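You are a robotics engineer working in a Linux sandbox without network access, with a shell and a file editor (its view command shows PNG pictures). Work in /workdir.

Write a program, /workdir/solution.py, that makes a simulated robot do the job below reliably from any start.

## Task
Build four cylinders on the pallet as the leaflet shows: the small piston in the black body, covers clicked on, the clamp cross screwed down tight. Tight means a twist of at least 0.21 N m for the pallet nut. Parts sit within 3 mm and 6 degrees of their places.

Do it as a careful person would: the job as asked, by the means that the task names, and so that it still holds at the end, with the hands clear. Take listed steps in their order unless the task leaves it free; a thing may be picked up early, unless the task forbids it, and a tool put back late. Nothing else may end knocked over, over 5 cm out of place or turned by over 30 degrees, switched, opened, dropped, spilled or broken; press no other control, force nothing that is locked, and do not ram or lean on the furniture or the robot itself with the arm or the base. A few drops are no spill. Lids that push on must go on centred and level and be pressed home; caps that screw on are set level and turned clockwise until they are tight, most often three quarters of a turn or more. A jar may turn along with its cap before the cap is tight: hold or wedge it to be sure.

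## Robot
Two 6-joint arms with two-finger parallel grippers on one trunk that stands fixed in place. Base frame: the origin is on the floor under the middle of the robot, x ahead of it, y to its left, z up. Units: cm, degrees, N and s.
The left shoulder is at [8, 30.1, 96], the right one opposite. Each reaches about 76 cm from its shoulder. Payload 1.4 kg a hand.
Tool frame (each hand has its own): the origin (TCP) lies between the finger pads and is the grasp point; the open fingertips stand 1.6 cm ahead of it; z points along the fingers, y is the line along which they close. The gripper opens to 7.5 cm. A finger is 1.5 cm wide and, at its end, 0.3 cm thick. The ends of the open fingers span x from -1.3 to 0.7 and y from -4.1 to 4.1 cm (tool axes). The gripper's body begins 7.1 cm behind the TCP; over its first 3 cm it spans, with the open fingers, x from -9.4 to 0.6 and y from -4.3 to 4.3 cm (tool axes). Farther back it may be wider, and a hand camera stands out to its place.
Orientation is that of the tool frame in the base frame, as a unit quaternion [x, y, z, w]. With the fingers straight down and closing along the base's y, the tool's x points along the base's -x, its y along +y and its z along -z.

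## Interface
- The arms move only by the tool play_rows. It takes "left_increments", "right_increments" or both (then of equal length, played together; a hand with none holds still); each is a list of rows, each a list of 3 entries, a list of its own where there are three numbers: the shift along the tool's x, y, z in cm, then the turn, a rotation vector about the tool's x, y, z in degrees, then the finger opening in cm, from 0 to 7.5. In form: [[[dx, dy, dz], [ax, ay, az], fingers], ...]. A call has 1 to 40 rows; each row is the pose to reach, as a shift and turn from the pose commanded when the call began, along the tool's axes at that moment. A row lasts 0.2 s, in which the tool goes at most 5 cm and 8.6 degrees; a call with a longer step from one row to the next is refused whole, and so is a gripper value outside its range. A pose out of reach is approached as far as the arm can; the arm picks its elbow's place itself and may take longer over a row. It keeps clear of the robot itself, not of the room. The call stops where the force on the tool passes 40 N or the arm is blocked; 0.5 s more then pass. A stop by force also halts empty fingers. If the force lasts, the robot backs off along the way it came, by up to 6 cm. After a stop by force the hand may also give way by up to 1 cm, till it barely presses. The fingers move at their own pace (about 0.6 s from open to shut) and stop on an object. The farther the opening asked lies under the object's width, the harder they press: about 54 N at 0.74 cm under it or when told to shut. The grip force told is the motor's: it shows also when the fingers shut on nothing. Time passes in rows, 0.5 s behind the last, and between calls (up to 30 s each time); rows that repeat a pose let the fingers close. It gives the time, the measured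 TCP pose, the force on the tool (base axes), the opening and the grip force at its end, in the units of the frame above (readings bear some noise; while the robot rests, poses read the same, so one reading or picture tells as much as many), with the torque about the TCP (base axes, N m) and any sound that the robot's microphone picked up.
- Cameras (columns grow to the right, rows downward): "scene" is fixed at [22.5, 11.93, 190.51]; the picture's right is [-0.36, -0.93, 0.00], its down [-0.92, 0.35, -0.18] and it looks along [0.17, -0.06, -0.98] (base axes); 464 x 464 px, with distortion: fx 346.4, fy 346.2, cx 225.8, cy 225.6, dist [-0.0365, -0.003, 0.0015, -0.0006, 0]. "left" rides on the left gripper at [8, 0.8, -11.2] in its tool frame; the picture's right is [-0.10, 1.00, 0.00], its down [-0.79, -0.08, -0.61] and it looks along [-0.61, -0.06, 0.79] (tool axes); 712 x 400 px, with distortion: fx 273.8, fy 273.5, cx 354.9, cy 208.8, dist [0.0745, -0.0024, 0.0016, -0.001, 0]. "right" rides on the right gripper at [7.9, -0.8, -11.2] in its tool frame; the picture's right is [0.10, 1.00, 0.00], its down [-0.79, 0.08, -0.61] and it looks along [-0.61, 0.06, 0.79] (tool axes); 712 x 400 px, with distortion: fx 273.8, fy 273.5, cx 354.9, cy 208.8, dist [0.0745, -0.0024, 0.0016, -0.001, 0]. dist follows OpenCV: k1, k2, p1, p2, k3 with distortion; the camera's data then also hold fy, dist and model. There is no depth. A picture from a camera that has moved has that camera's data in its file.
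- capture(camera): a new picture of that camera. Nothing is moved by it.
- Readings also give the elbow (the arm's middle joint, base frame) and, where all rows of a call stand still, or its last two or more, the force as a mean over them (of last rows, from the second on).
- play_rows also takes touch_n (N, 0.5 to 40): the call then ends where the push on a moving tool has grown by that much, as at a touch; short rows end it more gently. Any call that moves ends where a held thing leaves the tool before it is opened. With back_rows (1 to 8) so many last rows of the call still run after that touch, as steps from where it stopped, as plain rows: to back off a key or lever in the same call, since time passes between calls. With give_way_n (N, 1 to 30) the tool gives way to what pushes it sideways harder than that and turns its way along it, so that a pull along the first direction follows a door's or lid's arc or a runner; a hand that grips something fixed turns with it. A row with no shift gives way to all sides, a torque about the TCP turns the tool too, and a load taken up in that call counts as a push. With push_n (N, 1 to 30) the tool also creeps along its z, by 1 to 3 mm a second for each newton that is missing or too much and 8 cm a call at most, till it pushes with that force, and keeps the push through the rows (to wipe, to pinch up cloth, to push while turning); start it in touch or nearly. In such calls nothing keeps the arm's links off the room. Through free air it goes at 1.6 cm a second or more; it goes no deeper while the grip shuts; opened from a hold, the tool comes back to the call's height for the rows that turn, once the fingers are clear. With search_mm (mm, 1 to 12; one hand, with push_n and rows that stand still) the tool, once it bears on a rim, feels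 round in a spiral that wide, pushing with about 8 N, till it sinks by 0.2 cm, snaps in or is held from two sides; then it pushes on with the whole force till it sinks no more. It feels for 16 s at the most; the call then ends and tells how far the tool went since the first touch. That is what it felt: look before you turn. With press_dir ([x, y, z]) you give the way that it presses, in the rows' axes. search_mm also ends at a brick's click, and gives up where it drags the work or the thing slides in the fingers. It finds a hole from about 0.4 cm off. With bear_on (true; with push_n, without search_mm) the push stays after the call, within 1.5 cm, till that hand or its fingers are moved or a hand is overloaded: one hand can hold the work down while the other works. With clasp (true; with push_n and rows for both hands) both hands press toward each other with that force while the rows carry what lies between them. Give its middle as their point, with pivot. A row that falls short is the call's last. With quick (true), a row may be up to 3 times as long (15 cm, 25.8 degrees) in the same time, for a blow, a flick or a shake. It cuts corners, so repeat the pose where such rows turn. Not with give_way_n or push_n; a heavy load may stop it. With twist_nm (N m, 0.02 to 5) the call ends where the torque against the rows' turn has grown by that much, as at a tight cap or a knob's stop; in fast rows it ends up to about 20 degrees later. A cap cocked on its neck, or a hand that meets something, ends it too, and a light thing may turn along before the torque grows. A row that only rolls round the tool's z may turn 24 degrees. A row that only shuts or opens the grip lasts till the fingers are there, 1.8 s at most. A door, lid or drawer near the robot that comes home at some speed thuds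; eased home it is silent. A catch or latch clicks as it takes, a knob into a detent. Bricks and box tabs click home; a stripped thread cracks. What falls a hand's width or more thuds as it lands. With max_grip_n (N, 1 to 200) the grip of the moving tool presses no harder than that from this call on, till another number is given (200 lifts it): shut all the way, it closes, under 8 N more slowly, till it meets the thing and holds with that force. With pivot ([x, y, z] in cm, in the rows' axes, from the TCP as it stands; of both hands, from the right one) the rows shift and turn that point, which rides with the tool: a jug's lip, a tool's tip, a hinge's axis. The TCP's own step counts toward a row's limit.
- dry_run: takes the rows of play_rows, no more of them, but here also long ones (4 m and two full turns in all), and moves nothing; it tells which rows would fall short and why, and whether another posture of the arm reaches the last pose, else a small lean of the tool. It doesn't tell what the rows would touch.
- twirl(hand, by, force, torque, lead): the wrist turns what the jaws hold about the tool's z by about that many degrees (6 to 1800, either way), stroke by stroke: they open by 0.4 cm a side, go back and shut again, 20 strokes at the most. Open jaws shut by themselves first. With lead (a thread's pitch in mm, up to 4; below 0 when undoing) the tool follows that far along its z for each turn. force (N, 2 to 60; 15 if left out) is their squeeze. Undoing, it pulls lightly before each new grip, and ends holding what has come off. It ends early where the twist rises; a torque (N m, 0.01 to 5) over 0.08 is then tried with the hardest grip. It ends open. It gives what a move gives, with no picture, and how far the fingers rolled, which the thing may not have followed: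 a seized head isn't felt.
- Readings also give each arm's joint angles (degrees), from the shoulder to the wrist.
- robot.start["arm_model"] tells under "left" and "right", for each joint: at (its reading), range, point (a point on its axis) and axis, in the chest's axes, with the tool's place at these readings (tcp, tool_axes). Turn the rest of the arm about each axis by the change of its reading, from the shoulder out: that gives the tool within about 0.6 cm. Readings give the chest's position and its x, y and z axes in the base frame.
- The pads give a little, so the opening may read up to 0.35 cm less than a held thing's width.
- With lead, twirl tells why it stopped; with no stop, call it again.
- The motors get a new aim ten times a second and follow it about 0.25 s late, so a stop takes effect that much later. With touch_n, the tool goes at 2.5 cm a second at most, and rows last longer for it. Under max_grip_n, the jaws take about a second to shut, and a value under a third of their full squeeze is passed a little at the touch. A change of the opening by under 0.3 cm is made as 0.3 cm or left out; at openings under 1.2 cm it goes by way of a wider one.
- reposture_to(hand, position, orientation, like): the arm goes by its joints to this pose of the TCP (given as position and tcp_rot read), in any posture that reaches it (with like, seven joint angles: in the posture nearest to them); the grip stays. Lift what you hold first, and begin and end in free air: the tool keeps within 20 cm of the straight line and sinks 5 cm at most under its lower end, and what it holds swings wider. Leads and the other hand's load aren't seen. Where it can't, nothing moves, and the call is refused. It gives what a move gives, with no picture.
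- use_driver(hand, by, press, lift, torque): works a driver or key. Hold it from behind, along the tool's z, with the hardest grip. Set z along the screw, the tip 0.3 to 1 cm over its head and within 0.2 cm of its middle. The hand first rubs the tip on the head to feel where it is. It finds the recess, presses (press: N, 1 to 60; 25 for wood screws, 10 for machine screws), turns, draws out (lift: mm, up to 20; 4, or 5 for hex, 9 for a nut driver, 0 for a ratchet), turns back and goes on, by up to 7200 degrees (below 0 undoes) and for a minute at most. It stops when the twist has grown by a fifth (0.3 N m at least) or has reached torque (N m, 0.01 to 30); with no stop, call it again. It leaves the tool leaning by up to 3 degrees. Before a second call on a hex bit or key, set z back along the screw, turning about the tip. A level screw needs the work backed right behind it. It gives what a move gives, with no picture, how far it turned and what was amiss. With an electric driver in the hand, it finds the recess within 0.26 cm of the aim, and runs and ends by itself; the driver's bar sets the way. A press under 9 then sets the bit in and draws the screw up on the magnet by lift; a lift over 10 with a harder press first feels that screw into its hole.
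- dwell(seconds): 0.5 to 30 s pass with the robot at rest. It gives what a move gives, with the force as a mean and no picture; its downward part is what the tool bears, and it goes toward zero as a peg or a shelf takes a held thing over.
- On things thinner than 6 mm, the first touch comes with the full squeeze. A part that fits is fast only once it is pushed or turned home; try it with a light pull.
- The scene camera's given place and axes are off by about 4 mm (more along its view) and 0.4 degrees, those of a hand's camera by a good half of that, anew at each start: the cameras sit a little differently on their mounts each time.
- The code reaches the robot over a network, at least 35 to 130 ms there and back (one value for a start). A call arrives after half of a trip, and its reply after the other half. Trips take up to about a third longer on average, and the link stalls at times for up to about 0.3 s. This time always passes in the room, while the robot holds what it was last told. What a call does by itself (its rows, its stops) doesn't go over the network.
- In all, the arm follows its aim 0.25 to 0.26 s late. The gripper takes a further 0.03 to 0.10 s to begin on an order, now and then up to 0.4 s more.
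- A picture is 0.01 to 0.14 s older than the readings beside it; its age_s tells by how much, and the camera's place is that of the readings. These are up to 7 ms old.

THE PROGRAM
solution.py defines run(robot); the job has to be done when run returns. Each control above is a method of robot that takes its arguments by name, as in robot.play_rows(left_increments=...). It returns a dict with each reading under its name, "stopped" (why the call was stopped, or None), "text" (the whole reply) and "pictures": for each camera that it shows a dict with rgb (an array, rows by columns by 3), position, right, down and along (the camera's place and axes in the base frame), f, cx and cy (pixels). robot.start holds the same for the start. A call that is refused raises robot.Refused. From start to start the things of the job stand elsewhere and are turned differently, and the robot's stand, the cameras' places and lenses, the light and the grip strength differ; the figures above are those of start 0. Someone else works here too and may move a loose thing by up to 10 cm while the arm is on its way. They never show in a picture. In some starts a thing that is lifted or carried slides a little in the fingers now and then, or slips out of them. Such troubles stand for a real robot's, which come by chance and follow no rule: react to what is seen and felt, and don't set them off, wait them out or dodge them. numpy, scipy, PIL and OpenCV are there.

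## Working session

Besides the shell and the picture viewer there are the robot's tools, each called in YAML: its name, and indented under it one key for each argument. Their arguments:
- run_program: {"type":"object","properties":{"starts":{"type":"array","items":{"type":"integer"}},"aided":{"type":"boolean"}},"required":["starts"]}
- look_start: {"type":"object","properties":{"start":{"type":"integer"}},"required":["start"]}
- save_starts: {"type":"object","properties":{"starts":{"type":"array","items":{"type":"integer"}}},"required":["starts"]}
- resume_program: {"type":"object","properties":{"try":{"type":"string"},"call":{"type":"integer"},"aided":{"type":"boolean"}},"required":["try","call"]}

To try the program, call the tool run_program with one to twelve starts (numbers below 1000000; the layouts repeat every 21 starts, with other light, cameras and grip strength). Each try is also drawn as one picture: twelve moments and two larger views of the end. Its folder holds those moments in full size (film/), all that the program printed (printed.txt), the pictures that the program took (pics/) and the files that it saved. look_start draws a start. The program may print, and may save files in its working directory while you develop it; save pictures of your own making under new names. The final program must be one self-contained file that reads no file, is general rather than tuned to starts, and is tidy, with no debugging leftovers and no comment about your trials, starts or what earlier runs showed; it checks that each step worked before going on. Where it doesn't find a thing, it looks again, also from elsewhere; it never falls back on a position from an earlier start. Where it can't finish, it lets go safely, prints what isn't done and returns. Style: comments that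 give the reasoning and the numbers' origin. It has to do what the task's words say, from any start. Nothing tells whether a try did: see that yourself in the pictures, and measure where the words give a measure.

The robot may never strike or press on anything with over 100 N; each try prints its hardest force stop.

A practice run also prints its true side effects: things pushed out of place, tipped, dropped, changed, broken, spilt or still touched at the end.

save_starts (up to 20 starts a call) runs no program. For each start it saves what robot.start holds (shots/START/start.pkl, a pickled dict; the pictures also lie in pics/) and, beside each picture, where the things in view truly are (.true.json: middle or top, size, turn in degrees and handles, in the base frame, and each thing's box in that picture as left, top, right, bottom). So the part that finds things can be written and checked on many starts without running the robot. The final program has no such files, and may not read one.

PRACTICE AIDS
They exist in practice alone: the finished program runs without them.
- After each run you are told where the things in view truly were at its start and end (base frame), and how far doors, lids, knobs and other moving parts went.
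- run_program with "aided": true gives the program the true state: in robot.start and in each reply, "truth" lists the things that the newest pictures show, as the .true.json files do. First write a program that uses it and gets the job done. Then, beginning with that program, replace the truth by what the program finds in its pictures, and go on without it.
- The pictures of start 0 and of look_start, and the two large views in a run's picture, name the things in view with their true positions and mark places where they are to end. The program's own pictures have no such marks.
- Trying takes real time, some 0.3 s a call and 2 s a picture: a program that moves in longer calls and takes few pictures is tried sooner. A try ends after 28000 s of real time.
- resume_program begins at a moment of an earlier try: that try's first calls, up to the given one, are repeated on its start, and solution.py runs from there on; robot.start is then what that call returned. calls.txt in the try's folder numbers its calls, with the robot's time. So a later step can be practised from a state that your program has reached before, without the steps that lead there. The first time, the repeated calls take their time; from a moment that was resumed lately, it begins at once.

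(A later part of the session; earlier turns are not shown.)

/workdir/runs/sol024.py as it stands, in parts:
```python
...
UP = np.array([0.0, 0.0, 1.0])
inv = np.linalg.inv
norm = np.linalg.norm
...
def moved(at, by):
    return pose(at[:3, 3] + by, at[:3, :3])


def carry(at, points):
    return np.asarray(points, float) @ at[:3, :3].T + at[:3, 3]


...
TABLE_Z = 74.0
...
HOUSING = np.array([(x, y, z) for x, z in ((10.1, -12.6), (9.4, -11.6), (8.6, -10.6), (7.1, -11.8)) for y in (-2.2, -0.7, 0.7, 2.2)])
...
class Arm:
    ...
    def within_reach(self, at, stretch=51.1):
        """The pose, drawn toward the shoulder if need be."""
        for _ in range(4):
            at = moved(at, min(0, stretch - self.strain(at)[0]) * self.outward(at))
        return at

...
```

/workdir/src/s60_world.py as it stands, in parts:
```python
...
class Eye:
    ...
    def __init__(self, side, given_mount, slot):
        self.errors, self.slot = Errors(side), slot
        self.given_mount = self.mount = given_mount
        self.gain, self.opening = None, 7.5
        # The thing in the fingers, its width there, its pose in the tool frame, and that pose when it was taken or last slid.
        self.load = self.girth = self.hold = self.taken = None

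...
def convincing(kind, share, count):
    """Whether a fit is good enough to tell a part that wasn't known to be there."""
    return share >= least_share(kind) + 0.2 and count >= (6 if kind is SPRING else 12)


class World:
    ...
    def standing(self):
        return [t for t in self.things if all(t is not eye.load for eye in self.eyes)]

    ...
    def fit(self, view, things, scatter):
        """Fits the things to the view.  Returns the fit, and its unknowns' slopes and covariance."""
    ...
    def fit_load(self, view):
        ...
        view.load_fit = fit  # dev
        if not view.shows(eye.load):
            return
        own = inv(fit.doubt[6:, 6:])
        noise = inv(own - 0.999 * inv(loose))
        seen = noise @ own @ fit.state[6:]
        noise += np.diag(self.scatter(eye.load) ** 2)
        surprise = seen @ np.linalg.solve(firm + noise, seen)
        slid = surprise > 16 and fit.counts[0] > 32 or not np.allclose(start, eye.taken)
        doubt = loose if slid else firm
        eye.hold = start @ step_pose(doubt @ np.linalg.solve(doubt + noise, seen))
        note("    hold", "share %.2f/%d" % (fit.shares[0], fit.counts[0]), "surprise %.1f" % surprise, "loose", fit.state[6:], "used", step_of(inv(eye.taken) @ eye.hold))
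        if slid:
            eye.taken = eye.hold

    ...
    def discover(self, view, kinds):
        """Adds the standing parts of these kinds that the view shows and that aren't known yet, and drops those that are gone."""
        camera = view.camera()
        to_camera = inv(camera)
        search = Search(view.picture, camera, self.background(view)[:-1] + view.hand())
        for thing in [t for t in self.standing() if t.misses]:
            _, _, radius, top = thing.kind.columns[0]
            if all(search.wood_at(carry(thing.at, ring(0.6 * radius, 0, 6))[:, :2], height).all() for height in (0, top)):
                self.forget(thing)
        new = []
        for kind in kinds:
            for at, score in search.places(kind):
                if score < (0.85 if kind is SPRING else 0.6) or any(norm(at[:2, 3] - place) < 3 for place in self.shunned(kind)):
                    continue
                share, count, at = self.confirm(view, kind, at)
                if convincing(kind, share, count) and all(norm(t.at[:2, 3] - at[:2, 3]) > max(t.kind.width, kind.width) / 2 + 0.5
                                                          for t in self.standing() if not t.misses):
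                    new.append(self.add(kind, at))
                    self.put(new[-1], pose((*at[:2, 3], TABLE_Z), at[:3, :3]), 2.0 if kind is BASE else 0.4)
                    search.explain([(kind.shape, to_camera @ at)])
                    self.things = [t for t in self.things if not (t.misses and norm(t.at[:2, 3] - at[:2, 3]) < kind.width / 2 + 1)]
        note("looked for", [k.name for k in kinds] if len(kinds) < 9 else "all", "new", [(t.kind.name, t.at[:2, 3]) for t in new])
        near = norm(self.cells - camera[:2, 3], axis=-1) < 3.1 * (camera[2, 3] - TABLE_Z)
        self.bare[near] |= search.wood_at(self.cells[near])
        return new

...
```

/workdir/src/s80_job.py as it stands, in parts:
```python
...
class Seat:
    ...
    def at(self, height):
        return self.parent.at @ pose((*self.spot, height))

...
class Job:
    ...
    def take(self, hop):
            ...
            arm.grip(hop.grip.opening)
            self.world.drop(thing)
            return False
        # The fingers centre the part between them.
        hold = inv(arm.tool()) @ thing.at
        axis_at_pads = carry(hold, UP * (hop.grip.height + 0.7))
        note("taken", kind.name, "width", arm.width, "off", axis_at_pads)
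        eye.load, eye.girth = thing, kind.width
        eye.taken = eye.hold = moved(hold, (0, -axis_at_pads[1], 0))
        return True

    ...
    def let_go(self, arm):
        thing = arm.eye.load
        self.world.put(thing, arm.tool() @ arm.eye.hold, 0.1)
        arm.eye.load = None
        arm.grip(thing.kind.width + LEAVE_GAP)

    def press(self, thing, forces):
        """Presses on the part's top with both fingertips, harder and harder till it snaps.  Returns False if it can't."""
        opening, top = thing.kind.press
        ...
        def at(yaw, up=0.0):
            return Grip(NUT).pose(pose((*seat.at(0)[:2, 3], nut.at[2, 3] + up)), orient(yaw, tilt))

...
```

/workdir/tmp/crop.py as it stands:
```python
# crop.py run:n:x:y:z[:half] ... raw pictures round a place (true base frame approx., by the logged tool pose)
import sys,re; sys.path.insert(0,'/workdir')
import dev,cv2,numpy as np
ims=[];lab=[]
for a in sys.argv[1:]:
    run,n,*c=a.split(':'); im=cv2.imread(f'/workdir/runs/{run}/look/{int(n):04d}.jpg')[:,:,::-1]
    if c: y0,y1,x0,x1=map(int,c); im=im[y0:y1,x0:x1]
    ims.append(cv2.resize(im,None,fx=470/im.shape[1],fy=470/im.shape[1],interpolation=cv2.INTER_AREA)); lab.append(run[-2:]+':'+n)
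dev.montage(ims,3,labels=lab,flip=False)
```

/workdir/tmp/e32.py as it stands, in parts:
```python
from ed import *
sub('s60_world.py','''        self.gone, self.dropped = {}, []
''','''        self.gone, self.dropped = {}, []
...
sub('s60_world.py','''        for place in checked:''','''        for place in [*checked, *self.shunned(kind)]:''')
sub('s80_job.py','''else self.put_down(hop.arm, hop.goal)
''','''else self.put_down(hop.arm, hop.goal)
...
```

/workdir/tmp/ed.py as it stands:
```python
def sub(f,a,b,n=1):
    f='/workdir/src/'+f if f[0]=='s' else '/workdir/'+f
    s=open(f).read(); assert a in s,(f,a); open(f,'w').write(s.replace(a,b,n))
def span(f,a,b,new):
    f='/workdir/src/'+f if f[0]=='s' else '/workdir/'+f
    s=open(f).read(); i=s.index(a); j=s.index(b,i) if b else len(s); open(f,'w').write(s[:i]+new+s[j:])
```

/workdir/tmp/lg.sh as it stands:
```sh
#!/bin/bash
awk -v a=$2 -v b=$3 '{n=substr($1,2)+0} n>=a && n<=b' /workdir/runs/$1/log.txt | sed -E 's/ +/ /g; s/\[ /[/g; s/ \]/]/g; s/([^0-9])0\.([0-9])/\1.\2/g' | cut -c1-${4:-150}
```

```bash
cd /workdir; tmp/lg.sh 024_start26 51 80 140 | grep -v drift; tmp/lg.sh 024_start5 47 60 140 | grep -v drift
```

```text
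[51 50] r 1 rows [79.34 -21.98 79.14] lag [-.07 -.06 -.44] F [3.7 0. -.3] T [0. .07 -.01] w .84 
[51 50] taken large piston width .84 off [.85 .02 1.35]
[52 52] r 3 rows [79.09 -22.01 79.24] lag [.25 -.05 .75] F [2. .1 -2.2] T [-.01 0. .02] w .84 
[54 52] hold share .67/136 surprise 3.5 loose [-.05 -0. .12 -.04 .55 -0.] used [-.04 -0. .1 -.03 .41 -0.]
[54 52] look shift [0. 0. 0.] [0. -0. 0.] *largep:.67/136
[55 56] r 16 rows [54.99 -17.23 80.81] lag [.1 -.02 .13] F [-1.3 -.8 1.4] T [0. -.04 .03] w .84 
[57 56] hold share .51/156 surprise 20.8 loose [.31 .09 .05 1.09 -4.13 .05] used [.31 .09 .05 1.08 -4.12 .05]
[57 56] look shift [-.29 -.18 .18] [-.04 .11 -.1] *largep:.51/156 basepl:.89/115 spring:.82/33 clampc:.97/174 spring:.74/17
[58 57] r 3 rows [55.05 -17.38 80.11] lag [.08 .11 .05] F [-2. .1 2.4] T [-.01 .02 -.01] w .84 
[59 58] r 2 rows [55.01 -17.26 80.] lag [.09 .11 -.52] F [-5.1 -1.8 8.9] T [-.45 1.58 .18] w .84 
[60 59] r 3 rows [55.01 -17.28 79.95] lag [.09 .12 -1.33] F [-9.2 -3.1 20.] T [-1. 3.56 .17] w .84 
[60 59] down to 0 [-.02 -.03 .92]
[60 59] wiggle .9209624163308661
[61 63] r 16 rows [55.01 -17.34 79.81] lag [-1.37 -.08 -2.68] F [-1.9 -.5 12.2] T [-.57 1.98 .13] w .84 
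[62 65] r 7 rows [55.06 -17.3 79.85] lag [.04 .14 -1.23] F [-9.7 -3.3 20.9] T [-1.07 3.76 .13] w .84 
[62 65] down to 0 [.03 -.05 .82]
[64 65] hold share .60/141 surprise .9 loose [-.1 -.02 .03 -.09 .71 -.01] used [-.04 -0. .02 -.02 .33 -0.]
[64 65] look shift [-0. -.02 .13] [-.01 -.03 -.04] *largep:.60/141 basepl:.75/87 spring:.63/31 clampc:.89/138 spring:.59/16
[64 65] wiggle .9685425291279017
[65 69] r 16 rows [55.03 -17.3 79.88] lag [-1.41 -.13 -2.71] F [-2.5 -1.6 11.1] T [-.53 1.75 .16] w .84 
[66 71] r 6 rows [55.11 -17.3 79.91] lag [-.02 .14 -1.31] F [-10.3 -3.9 19.9] T [-1. 3.56 .04] w .84 
[66 71] down to 0 [.09 -.04 .89]
[67 73] r 5 rows [55.19 -17.16 82.29] lag [.02 -.02 .28] F [1.1 -.7 -1.1] T [.01 -.02 .01] w .84 
[69 73] hold share .69/125 surprise 14.0 loose [-.33 -.08 .08 -.9 3.97 .04] used [-.17 -.04 .06 -.4 1.93 0.]
[69 73] look shift [-.01 -.01 -.1] [-.02 .11 -.01] *largep:.69/125 basepl:.90/108 spring:.84/21 clampc:.96/215
[70 77] r 15 rows [78.99 -21.97 80.52] lag [.26 -.05 .38] F [-.9 .2 -.3] T [.01 .06 -.02] w .84 
[72 77] hold share .71/136 surprise 22.4 loose [-.37 -.08 .09 -.93 4.41 0.] used [-.37 -.08 .09 -.93 4.41 0.]
[72 77] look shift [0. 0. 0.] [0. -0. -0.] *largep:.71/136
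[73 78] r 1 rows [79.3 -21.96 80.6] lag [-.02 -.12 -.19] F [-2.2 -.7 1.4] T [-.01 -.02 -.01] w .84 
[74 79] r 3 rows [79.17 -21.99 79.09] lag [.09 -.15 .15] F [-1.4 -.5 .7] T [-.01 -.04 0.] w .84 
[75 80] r 1 rows [79.21 -22.01 79.05] lag [.06 -.15 -.02] F [-3.1 -.1 .7] T [-.01 0. -.02] w .84 
[75 80] down to 0 [-.05 .01 .02]
[76 81] r 1 rows [79.24 -22.04 79.12] lag [.03 -.12 -.09] F [-1.1 -.2 .2] T [-.02 -.03 -.03] w 2.03 
[77 82] r 5 rows [79.36 -22.01 82.03] lag [.09 -.14 .63] F [-1.6 .4 -.5] T [-.01 -.03 -.02] w 2.03 
[79 82] look shift [-.1 -.02 -.04] [.01 .01 -.04] largep:.91/100
[79 82] FAILURE something is under the large piston
[80 83] r 1 rows [79.3 -22.03 82.09] lag [.06 -.14 .53] F [.7 .5 .4] T [.01 0. 0.] w 2.62 
[47 52] r 1 rows [79.06 -22.3 79.21] lag [.05 -.13 -.18] F [.9 .1 .8] T [.01 .02 -.03] w .84 
[47 52] taken large piston width .84 off [.86 -.02 1.51]
[48 53] r 3 rows [78.78 -22.33 79.37] lag [.3 -.14 .93] F [2.5 0. -.8] T [0. -.06 0.] w .84 
[50 53] hold share .68/137 surprise 1.3 loose [-.01 .03 .07 .19 .09 -0.] used [-.01 .02 .06 .13 .09 -.01]
[50 53] look shift [0. 0. 0.] [-0. 0. 0.] *largep:.68/137
[51 57] r 16 rows [53.75 -21.33 80.98] lag [.19 .14 .07] F [0. -.1 .3] T [.01 .02 0.] w .84 
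[53 57] hold share .69/137 surprise 1.2 loose [-.01 .02 .06 .11 -.14 -.01] used [-.01 .02 .05 .08 -.07 -.01]
[53 57] look shift [-.4 -.14 .26] [-.05 .08 .02] *largep:.69/137 basepl:.95/80 clampc:.95/149 spring:.92/22 spring:.52/26
[54 59] r 3 rows [53.8 -21.07 79.99] lag [.31 .02 .24] F [-.5 -.7 .3] T [.02 .04 .03] w .84 
[55 60] r 1 rows [54. -21.13 79.62] lag [.23 -.02 .17] F [-.6 -.7 .8] T [.01 .05 .03] w .84 
[56 61] r 2 rows [53.97 -21.19 79.11] lag [.2 0. .18] F [-1.2 -.2 .2] T [-.03 0. .06] w .84 
[56 61] down to 0 [.05 -.01 -.04]
[57 62] r 1 rows [54. -21.24 79.16] lag [.17 .05 .13] F [1. .7 -.8] T [.05 .07 -.01] w 2.03 
[58 63] r 4 rows [54.24 -21.16 82.84] lag [0. -.08 .01] F [.3 .6 -1.5] T [.02 -.03 -.03] w 2.03 
[60 63] look shift [-.05 .01 .04] [.08 .01 .01] basepl:.96/71 clampc:1.00/160 largep:.87/67 spring:.86/13 spring:.40/12
[60 63] looked for ['spring'] new []
```

```bash
cd /workdir/tmp; python crop.py 024_start26:54:150:650:400:1000 024_start26:57:150:650:400:1000 024_start5:53:150:650:400:1000 024_start47:57:150:650:400:1000 024_start47:60:150:650:400:1000 024_start26:69:150:650:400:1000; grep -h "hold share" ../runs/024_start{68,89,110}/log.txt | cut -c1-150
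```

```text
[60 55]     hold share 0.71/136 surprise 6.9 loose [-0.01  0.08  0.07  1.   -0.26  0.03] used [-0.01  0.07  0.06  0.72 -0.14 -0.  ]
[63 59]     hold share 0.68/134 surprise 6.5 loose [ 0.01  0.08  0.07  0.99 -0.4  -0.04] used [ 0.    0.07  0.06  0.7  -0.24 -0.01]
[66 57]     hold share 0.73/137 surprise 0.9 loose [ 0.07 -0.02  0.   -0.21 -0.29  0.01] used [ 0.04 -0.02  0.   -0.17 -0.2   0.01]
[69 61]     hold share 0.60/138 surprise 0.8 loose [ 0.09 -0.01  0.   -0.03 -0.65  0.  ] used [ 0.05 -0.02  0.   -0.04 -0.43  0.01]
[60 58]     hold share 0.69/136 surprise 4.9 loose [ 0.1  -0.06  0.04 -0.72 -0.26 -0.01] used [ 0.05 -0.06  0.03 -0.52 -0.18  0.  ]
[63 62]     hold share 0.78/136 surprise 6.6 loose [-0.12 -0.01 -0.03 -0.46  2.25  0.02] used [-0.1  -0.01 -0.03 -0.3   1.52 -0.  ]
```

View /workdir/tmp/a.png

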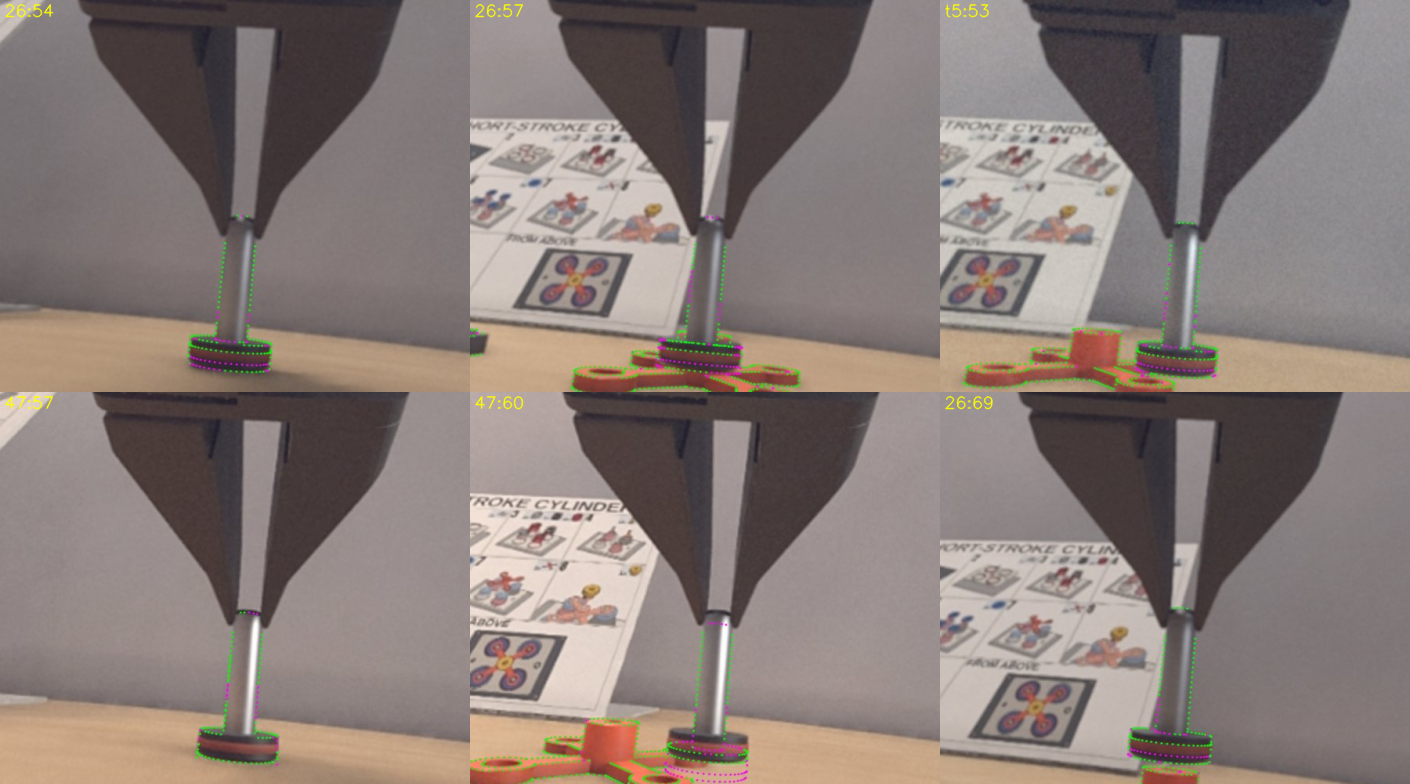

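```bash
cd /workdir/tmp; cat > e33.py <<'E'
from ed import *
sub('s60_world.py','slid = surprise > 16 and fit.counts[0] > 32 or not','slid = surprise > 16 and fit.shares[0] > 0.65 and fit.counts[0] > 32 or not')
sub('s60_world.py','''        # The thing in the fingers, its width there, its pose in the tool frame, and that pose when it was taken or last slid.
        self.load = self.girth = self.hold = self.taken = None''','''        # The thing in the fingers and its width there.  Its pose in the tool frame: now, when it last slid, and at first.
        self.load = self.girth = self.hold = self.taken = self.first = None''')
sub('s80_job.py','eye.taken = eye.hold = moved(hold','eye.first = eye.taken = eye.hold = moved(hold')
sub('s80_job.py','''        thing = arm.eye.load

        def aim(above):
            return arm.within_reach(moved(at @ inv(arm.eye.hold), UP * above), 51.55)
''','''        thing = arm.eye.load

        def aim(above):
            # At a steep tilt, making up for a part that hangs askew would bring the camera down on the bench.
            clear = carry(at @ inv(arm.eye.hold), HOUSING)[:, 2].min() > TABLE_Z + 0.15
            return arm.within_reach(moved(at @ inv(arm.eye.hold if clear else arm.eye.first), UP * above), 51.55)
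''')
sub('s60_world.py','''                if convincing(kind, share, count) and all(norm(t.at[:2, 3] - at[:2, 3]) > max(t.kind.width, kind.width) / 2 + 0.5
                                                          for t in self.standing() if not t.misses):''','''                # What seems to stand inside a known thing is that thing, seen from elsewhere.
                apart = all(norm((t.at - at)[:2, 3]) > max(t.kind.columns[0, 2], kind.columns[0, 2]) + 0.7 for t in self.standing() if not t.misses)
                if convincing(kind, share, count) and apart:''')
E
python e33.py; cd ..; ls runs/023_start74/state runs/023_start73/state; grep -n -e "HOP" -e stands -e PRESS runs/023_start73/log.txt | sed -n 12,24p | cut -c1-120;  grep -n -e "HOP" -e stands -e PRESS runs/023_start74/log.txt | sed -n 9,16p | cut -c1-120
```

```text
runs/023_start73/state:
103.pkl
129.pkl
150.pkl
179.pkl
203.pkl
223.pkl
40.pkl
73.pkl

runs/023_start74/state:
115.pkl
144.pkl
167.pkl
207.pkl
230.pkl
49.pkl
80.pkl
297:[203 218] stands small piston [ 0.1   0.04 -0.1 ] lean 0.3
298:[203 218] HOP large piston [ 40.91 -38.73] right cost 1.9 tilt 40 yaw -15 Grip lean 0 to 0 [60.89  0.15 76.2 ] True
328:[223 242] stands large piston [-0.08  0.06  0.02] lean 0.7
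329:[223 242] HOP large piston [ 49.55 -42.77] right cost 0.0 tilt 25 yaw -15 Grip lean 0 to 0 [54.18 -6.62 76.2 ] True
370:[249 276] stands large piston [ 0.35  0.15 -0.33] lean 0.8
371:[249 276] PRESS large piston right tilt 20
383:[259 288] stands large piston [ 0.29  0.17 -0.  ] lean 0.2
384:[259 288] PRESS large piston right tilt 20
421:[287 346] HOP large piston [68.14 -1.25] left cost 2.5 tilt 50 yaw -25 Grip lean 0 to 0 [54.12 -6.64 76.2 ] True
667:[446 558] HOP large piston [68.14 -1.38] left cost 2.7 tilt 50 yaw -25 Grip lean 0 to 0 [54.11 -6.63 76.2 ] True
236:[167 186] HOP red body [43.67 31.81] left cost 0.6 tilt 30 yaw 5 Grip lean 0 to 0 [47.38 -6.37 75.8 ] True
294:[207 231] stands red body [0.05 0.08 0.01] lean 0.9
295:[207 231] HOP large piston [42.43 12.61] left cost 0.2 tilt 30 yaw -25 Grip lean 0 to 0 [54.53  0.19 76.2 ] True
328:[230 258] stands large piston [-0.03 -0.04  0.03] lean 0.2
329:[230 258] HOP small piston [ 43.19 -34.73] right cost 0.0 tilt 20 yaw -5 Grip lean 0 to 0 [54.24 -6.63 76.2 ] True
1096:[888 1236] HOP small piston [62.93 69.57] left cost 4.7 tilt 55 yaw 60 Pinch lean 74 to 1 [41.88 27.01 73.98] False
1139:[925 1283] HOP small piston [62.95 69.72] left cost 4.7 tilt 55 yaw 60 Pinch lean 76 to 1 [41.95 27.   73.98] False
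1151:[934 1293] HOP small piston [62.89 69.81] left cost 4.7 tilt 55 yaw 60 Pinch lean 76 to 1 [41.94 27.   73.98] False
```

```bash
cd /workdir && ls && cat build.sh && wc -l src/* && cat src/dev_tail.py 2>/dev/null | head -150
```

```text
__pycache__
build.sh
dev.py
dev_tail.py
ex_base.py
old
pics
runs
shots
solution.py
src
start0
tmp
#!/bin/bash
# build.sh [extra file]: the development build; "final": without the harness
cd /workdir
if [ "$1" = final ]; then cat src/s*.py | grep -v -e '^ *note(' -e '# dev$' > solution.py; else cat src/s*.py $1 dev_tail.py > solution.py; fi
python -m py_compile solution.py && wc -l solution.py
     9 src/s00_head.py
    75 src/s10_geom.py
   123 src/s20_shape.py
   186 src/s30_parts.py
   211 src/s40_fit.py
    58 src/s45_hand.py
    95 src/s50_kin.py
   230 src/s55_find.py
   399 src/s60_world.py
    69 src/s65_room.py
   235 src/s70_arm.py
   305 src/s75_plan.py
   672 src/s80_job.py
  2667 total
```

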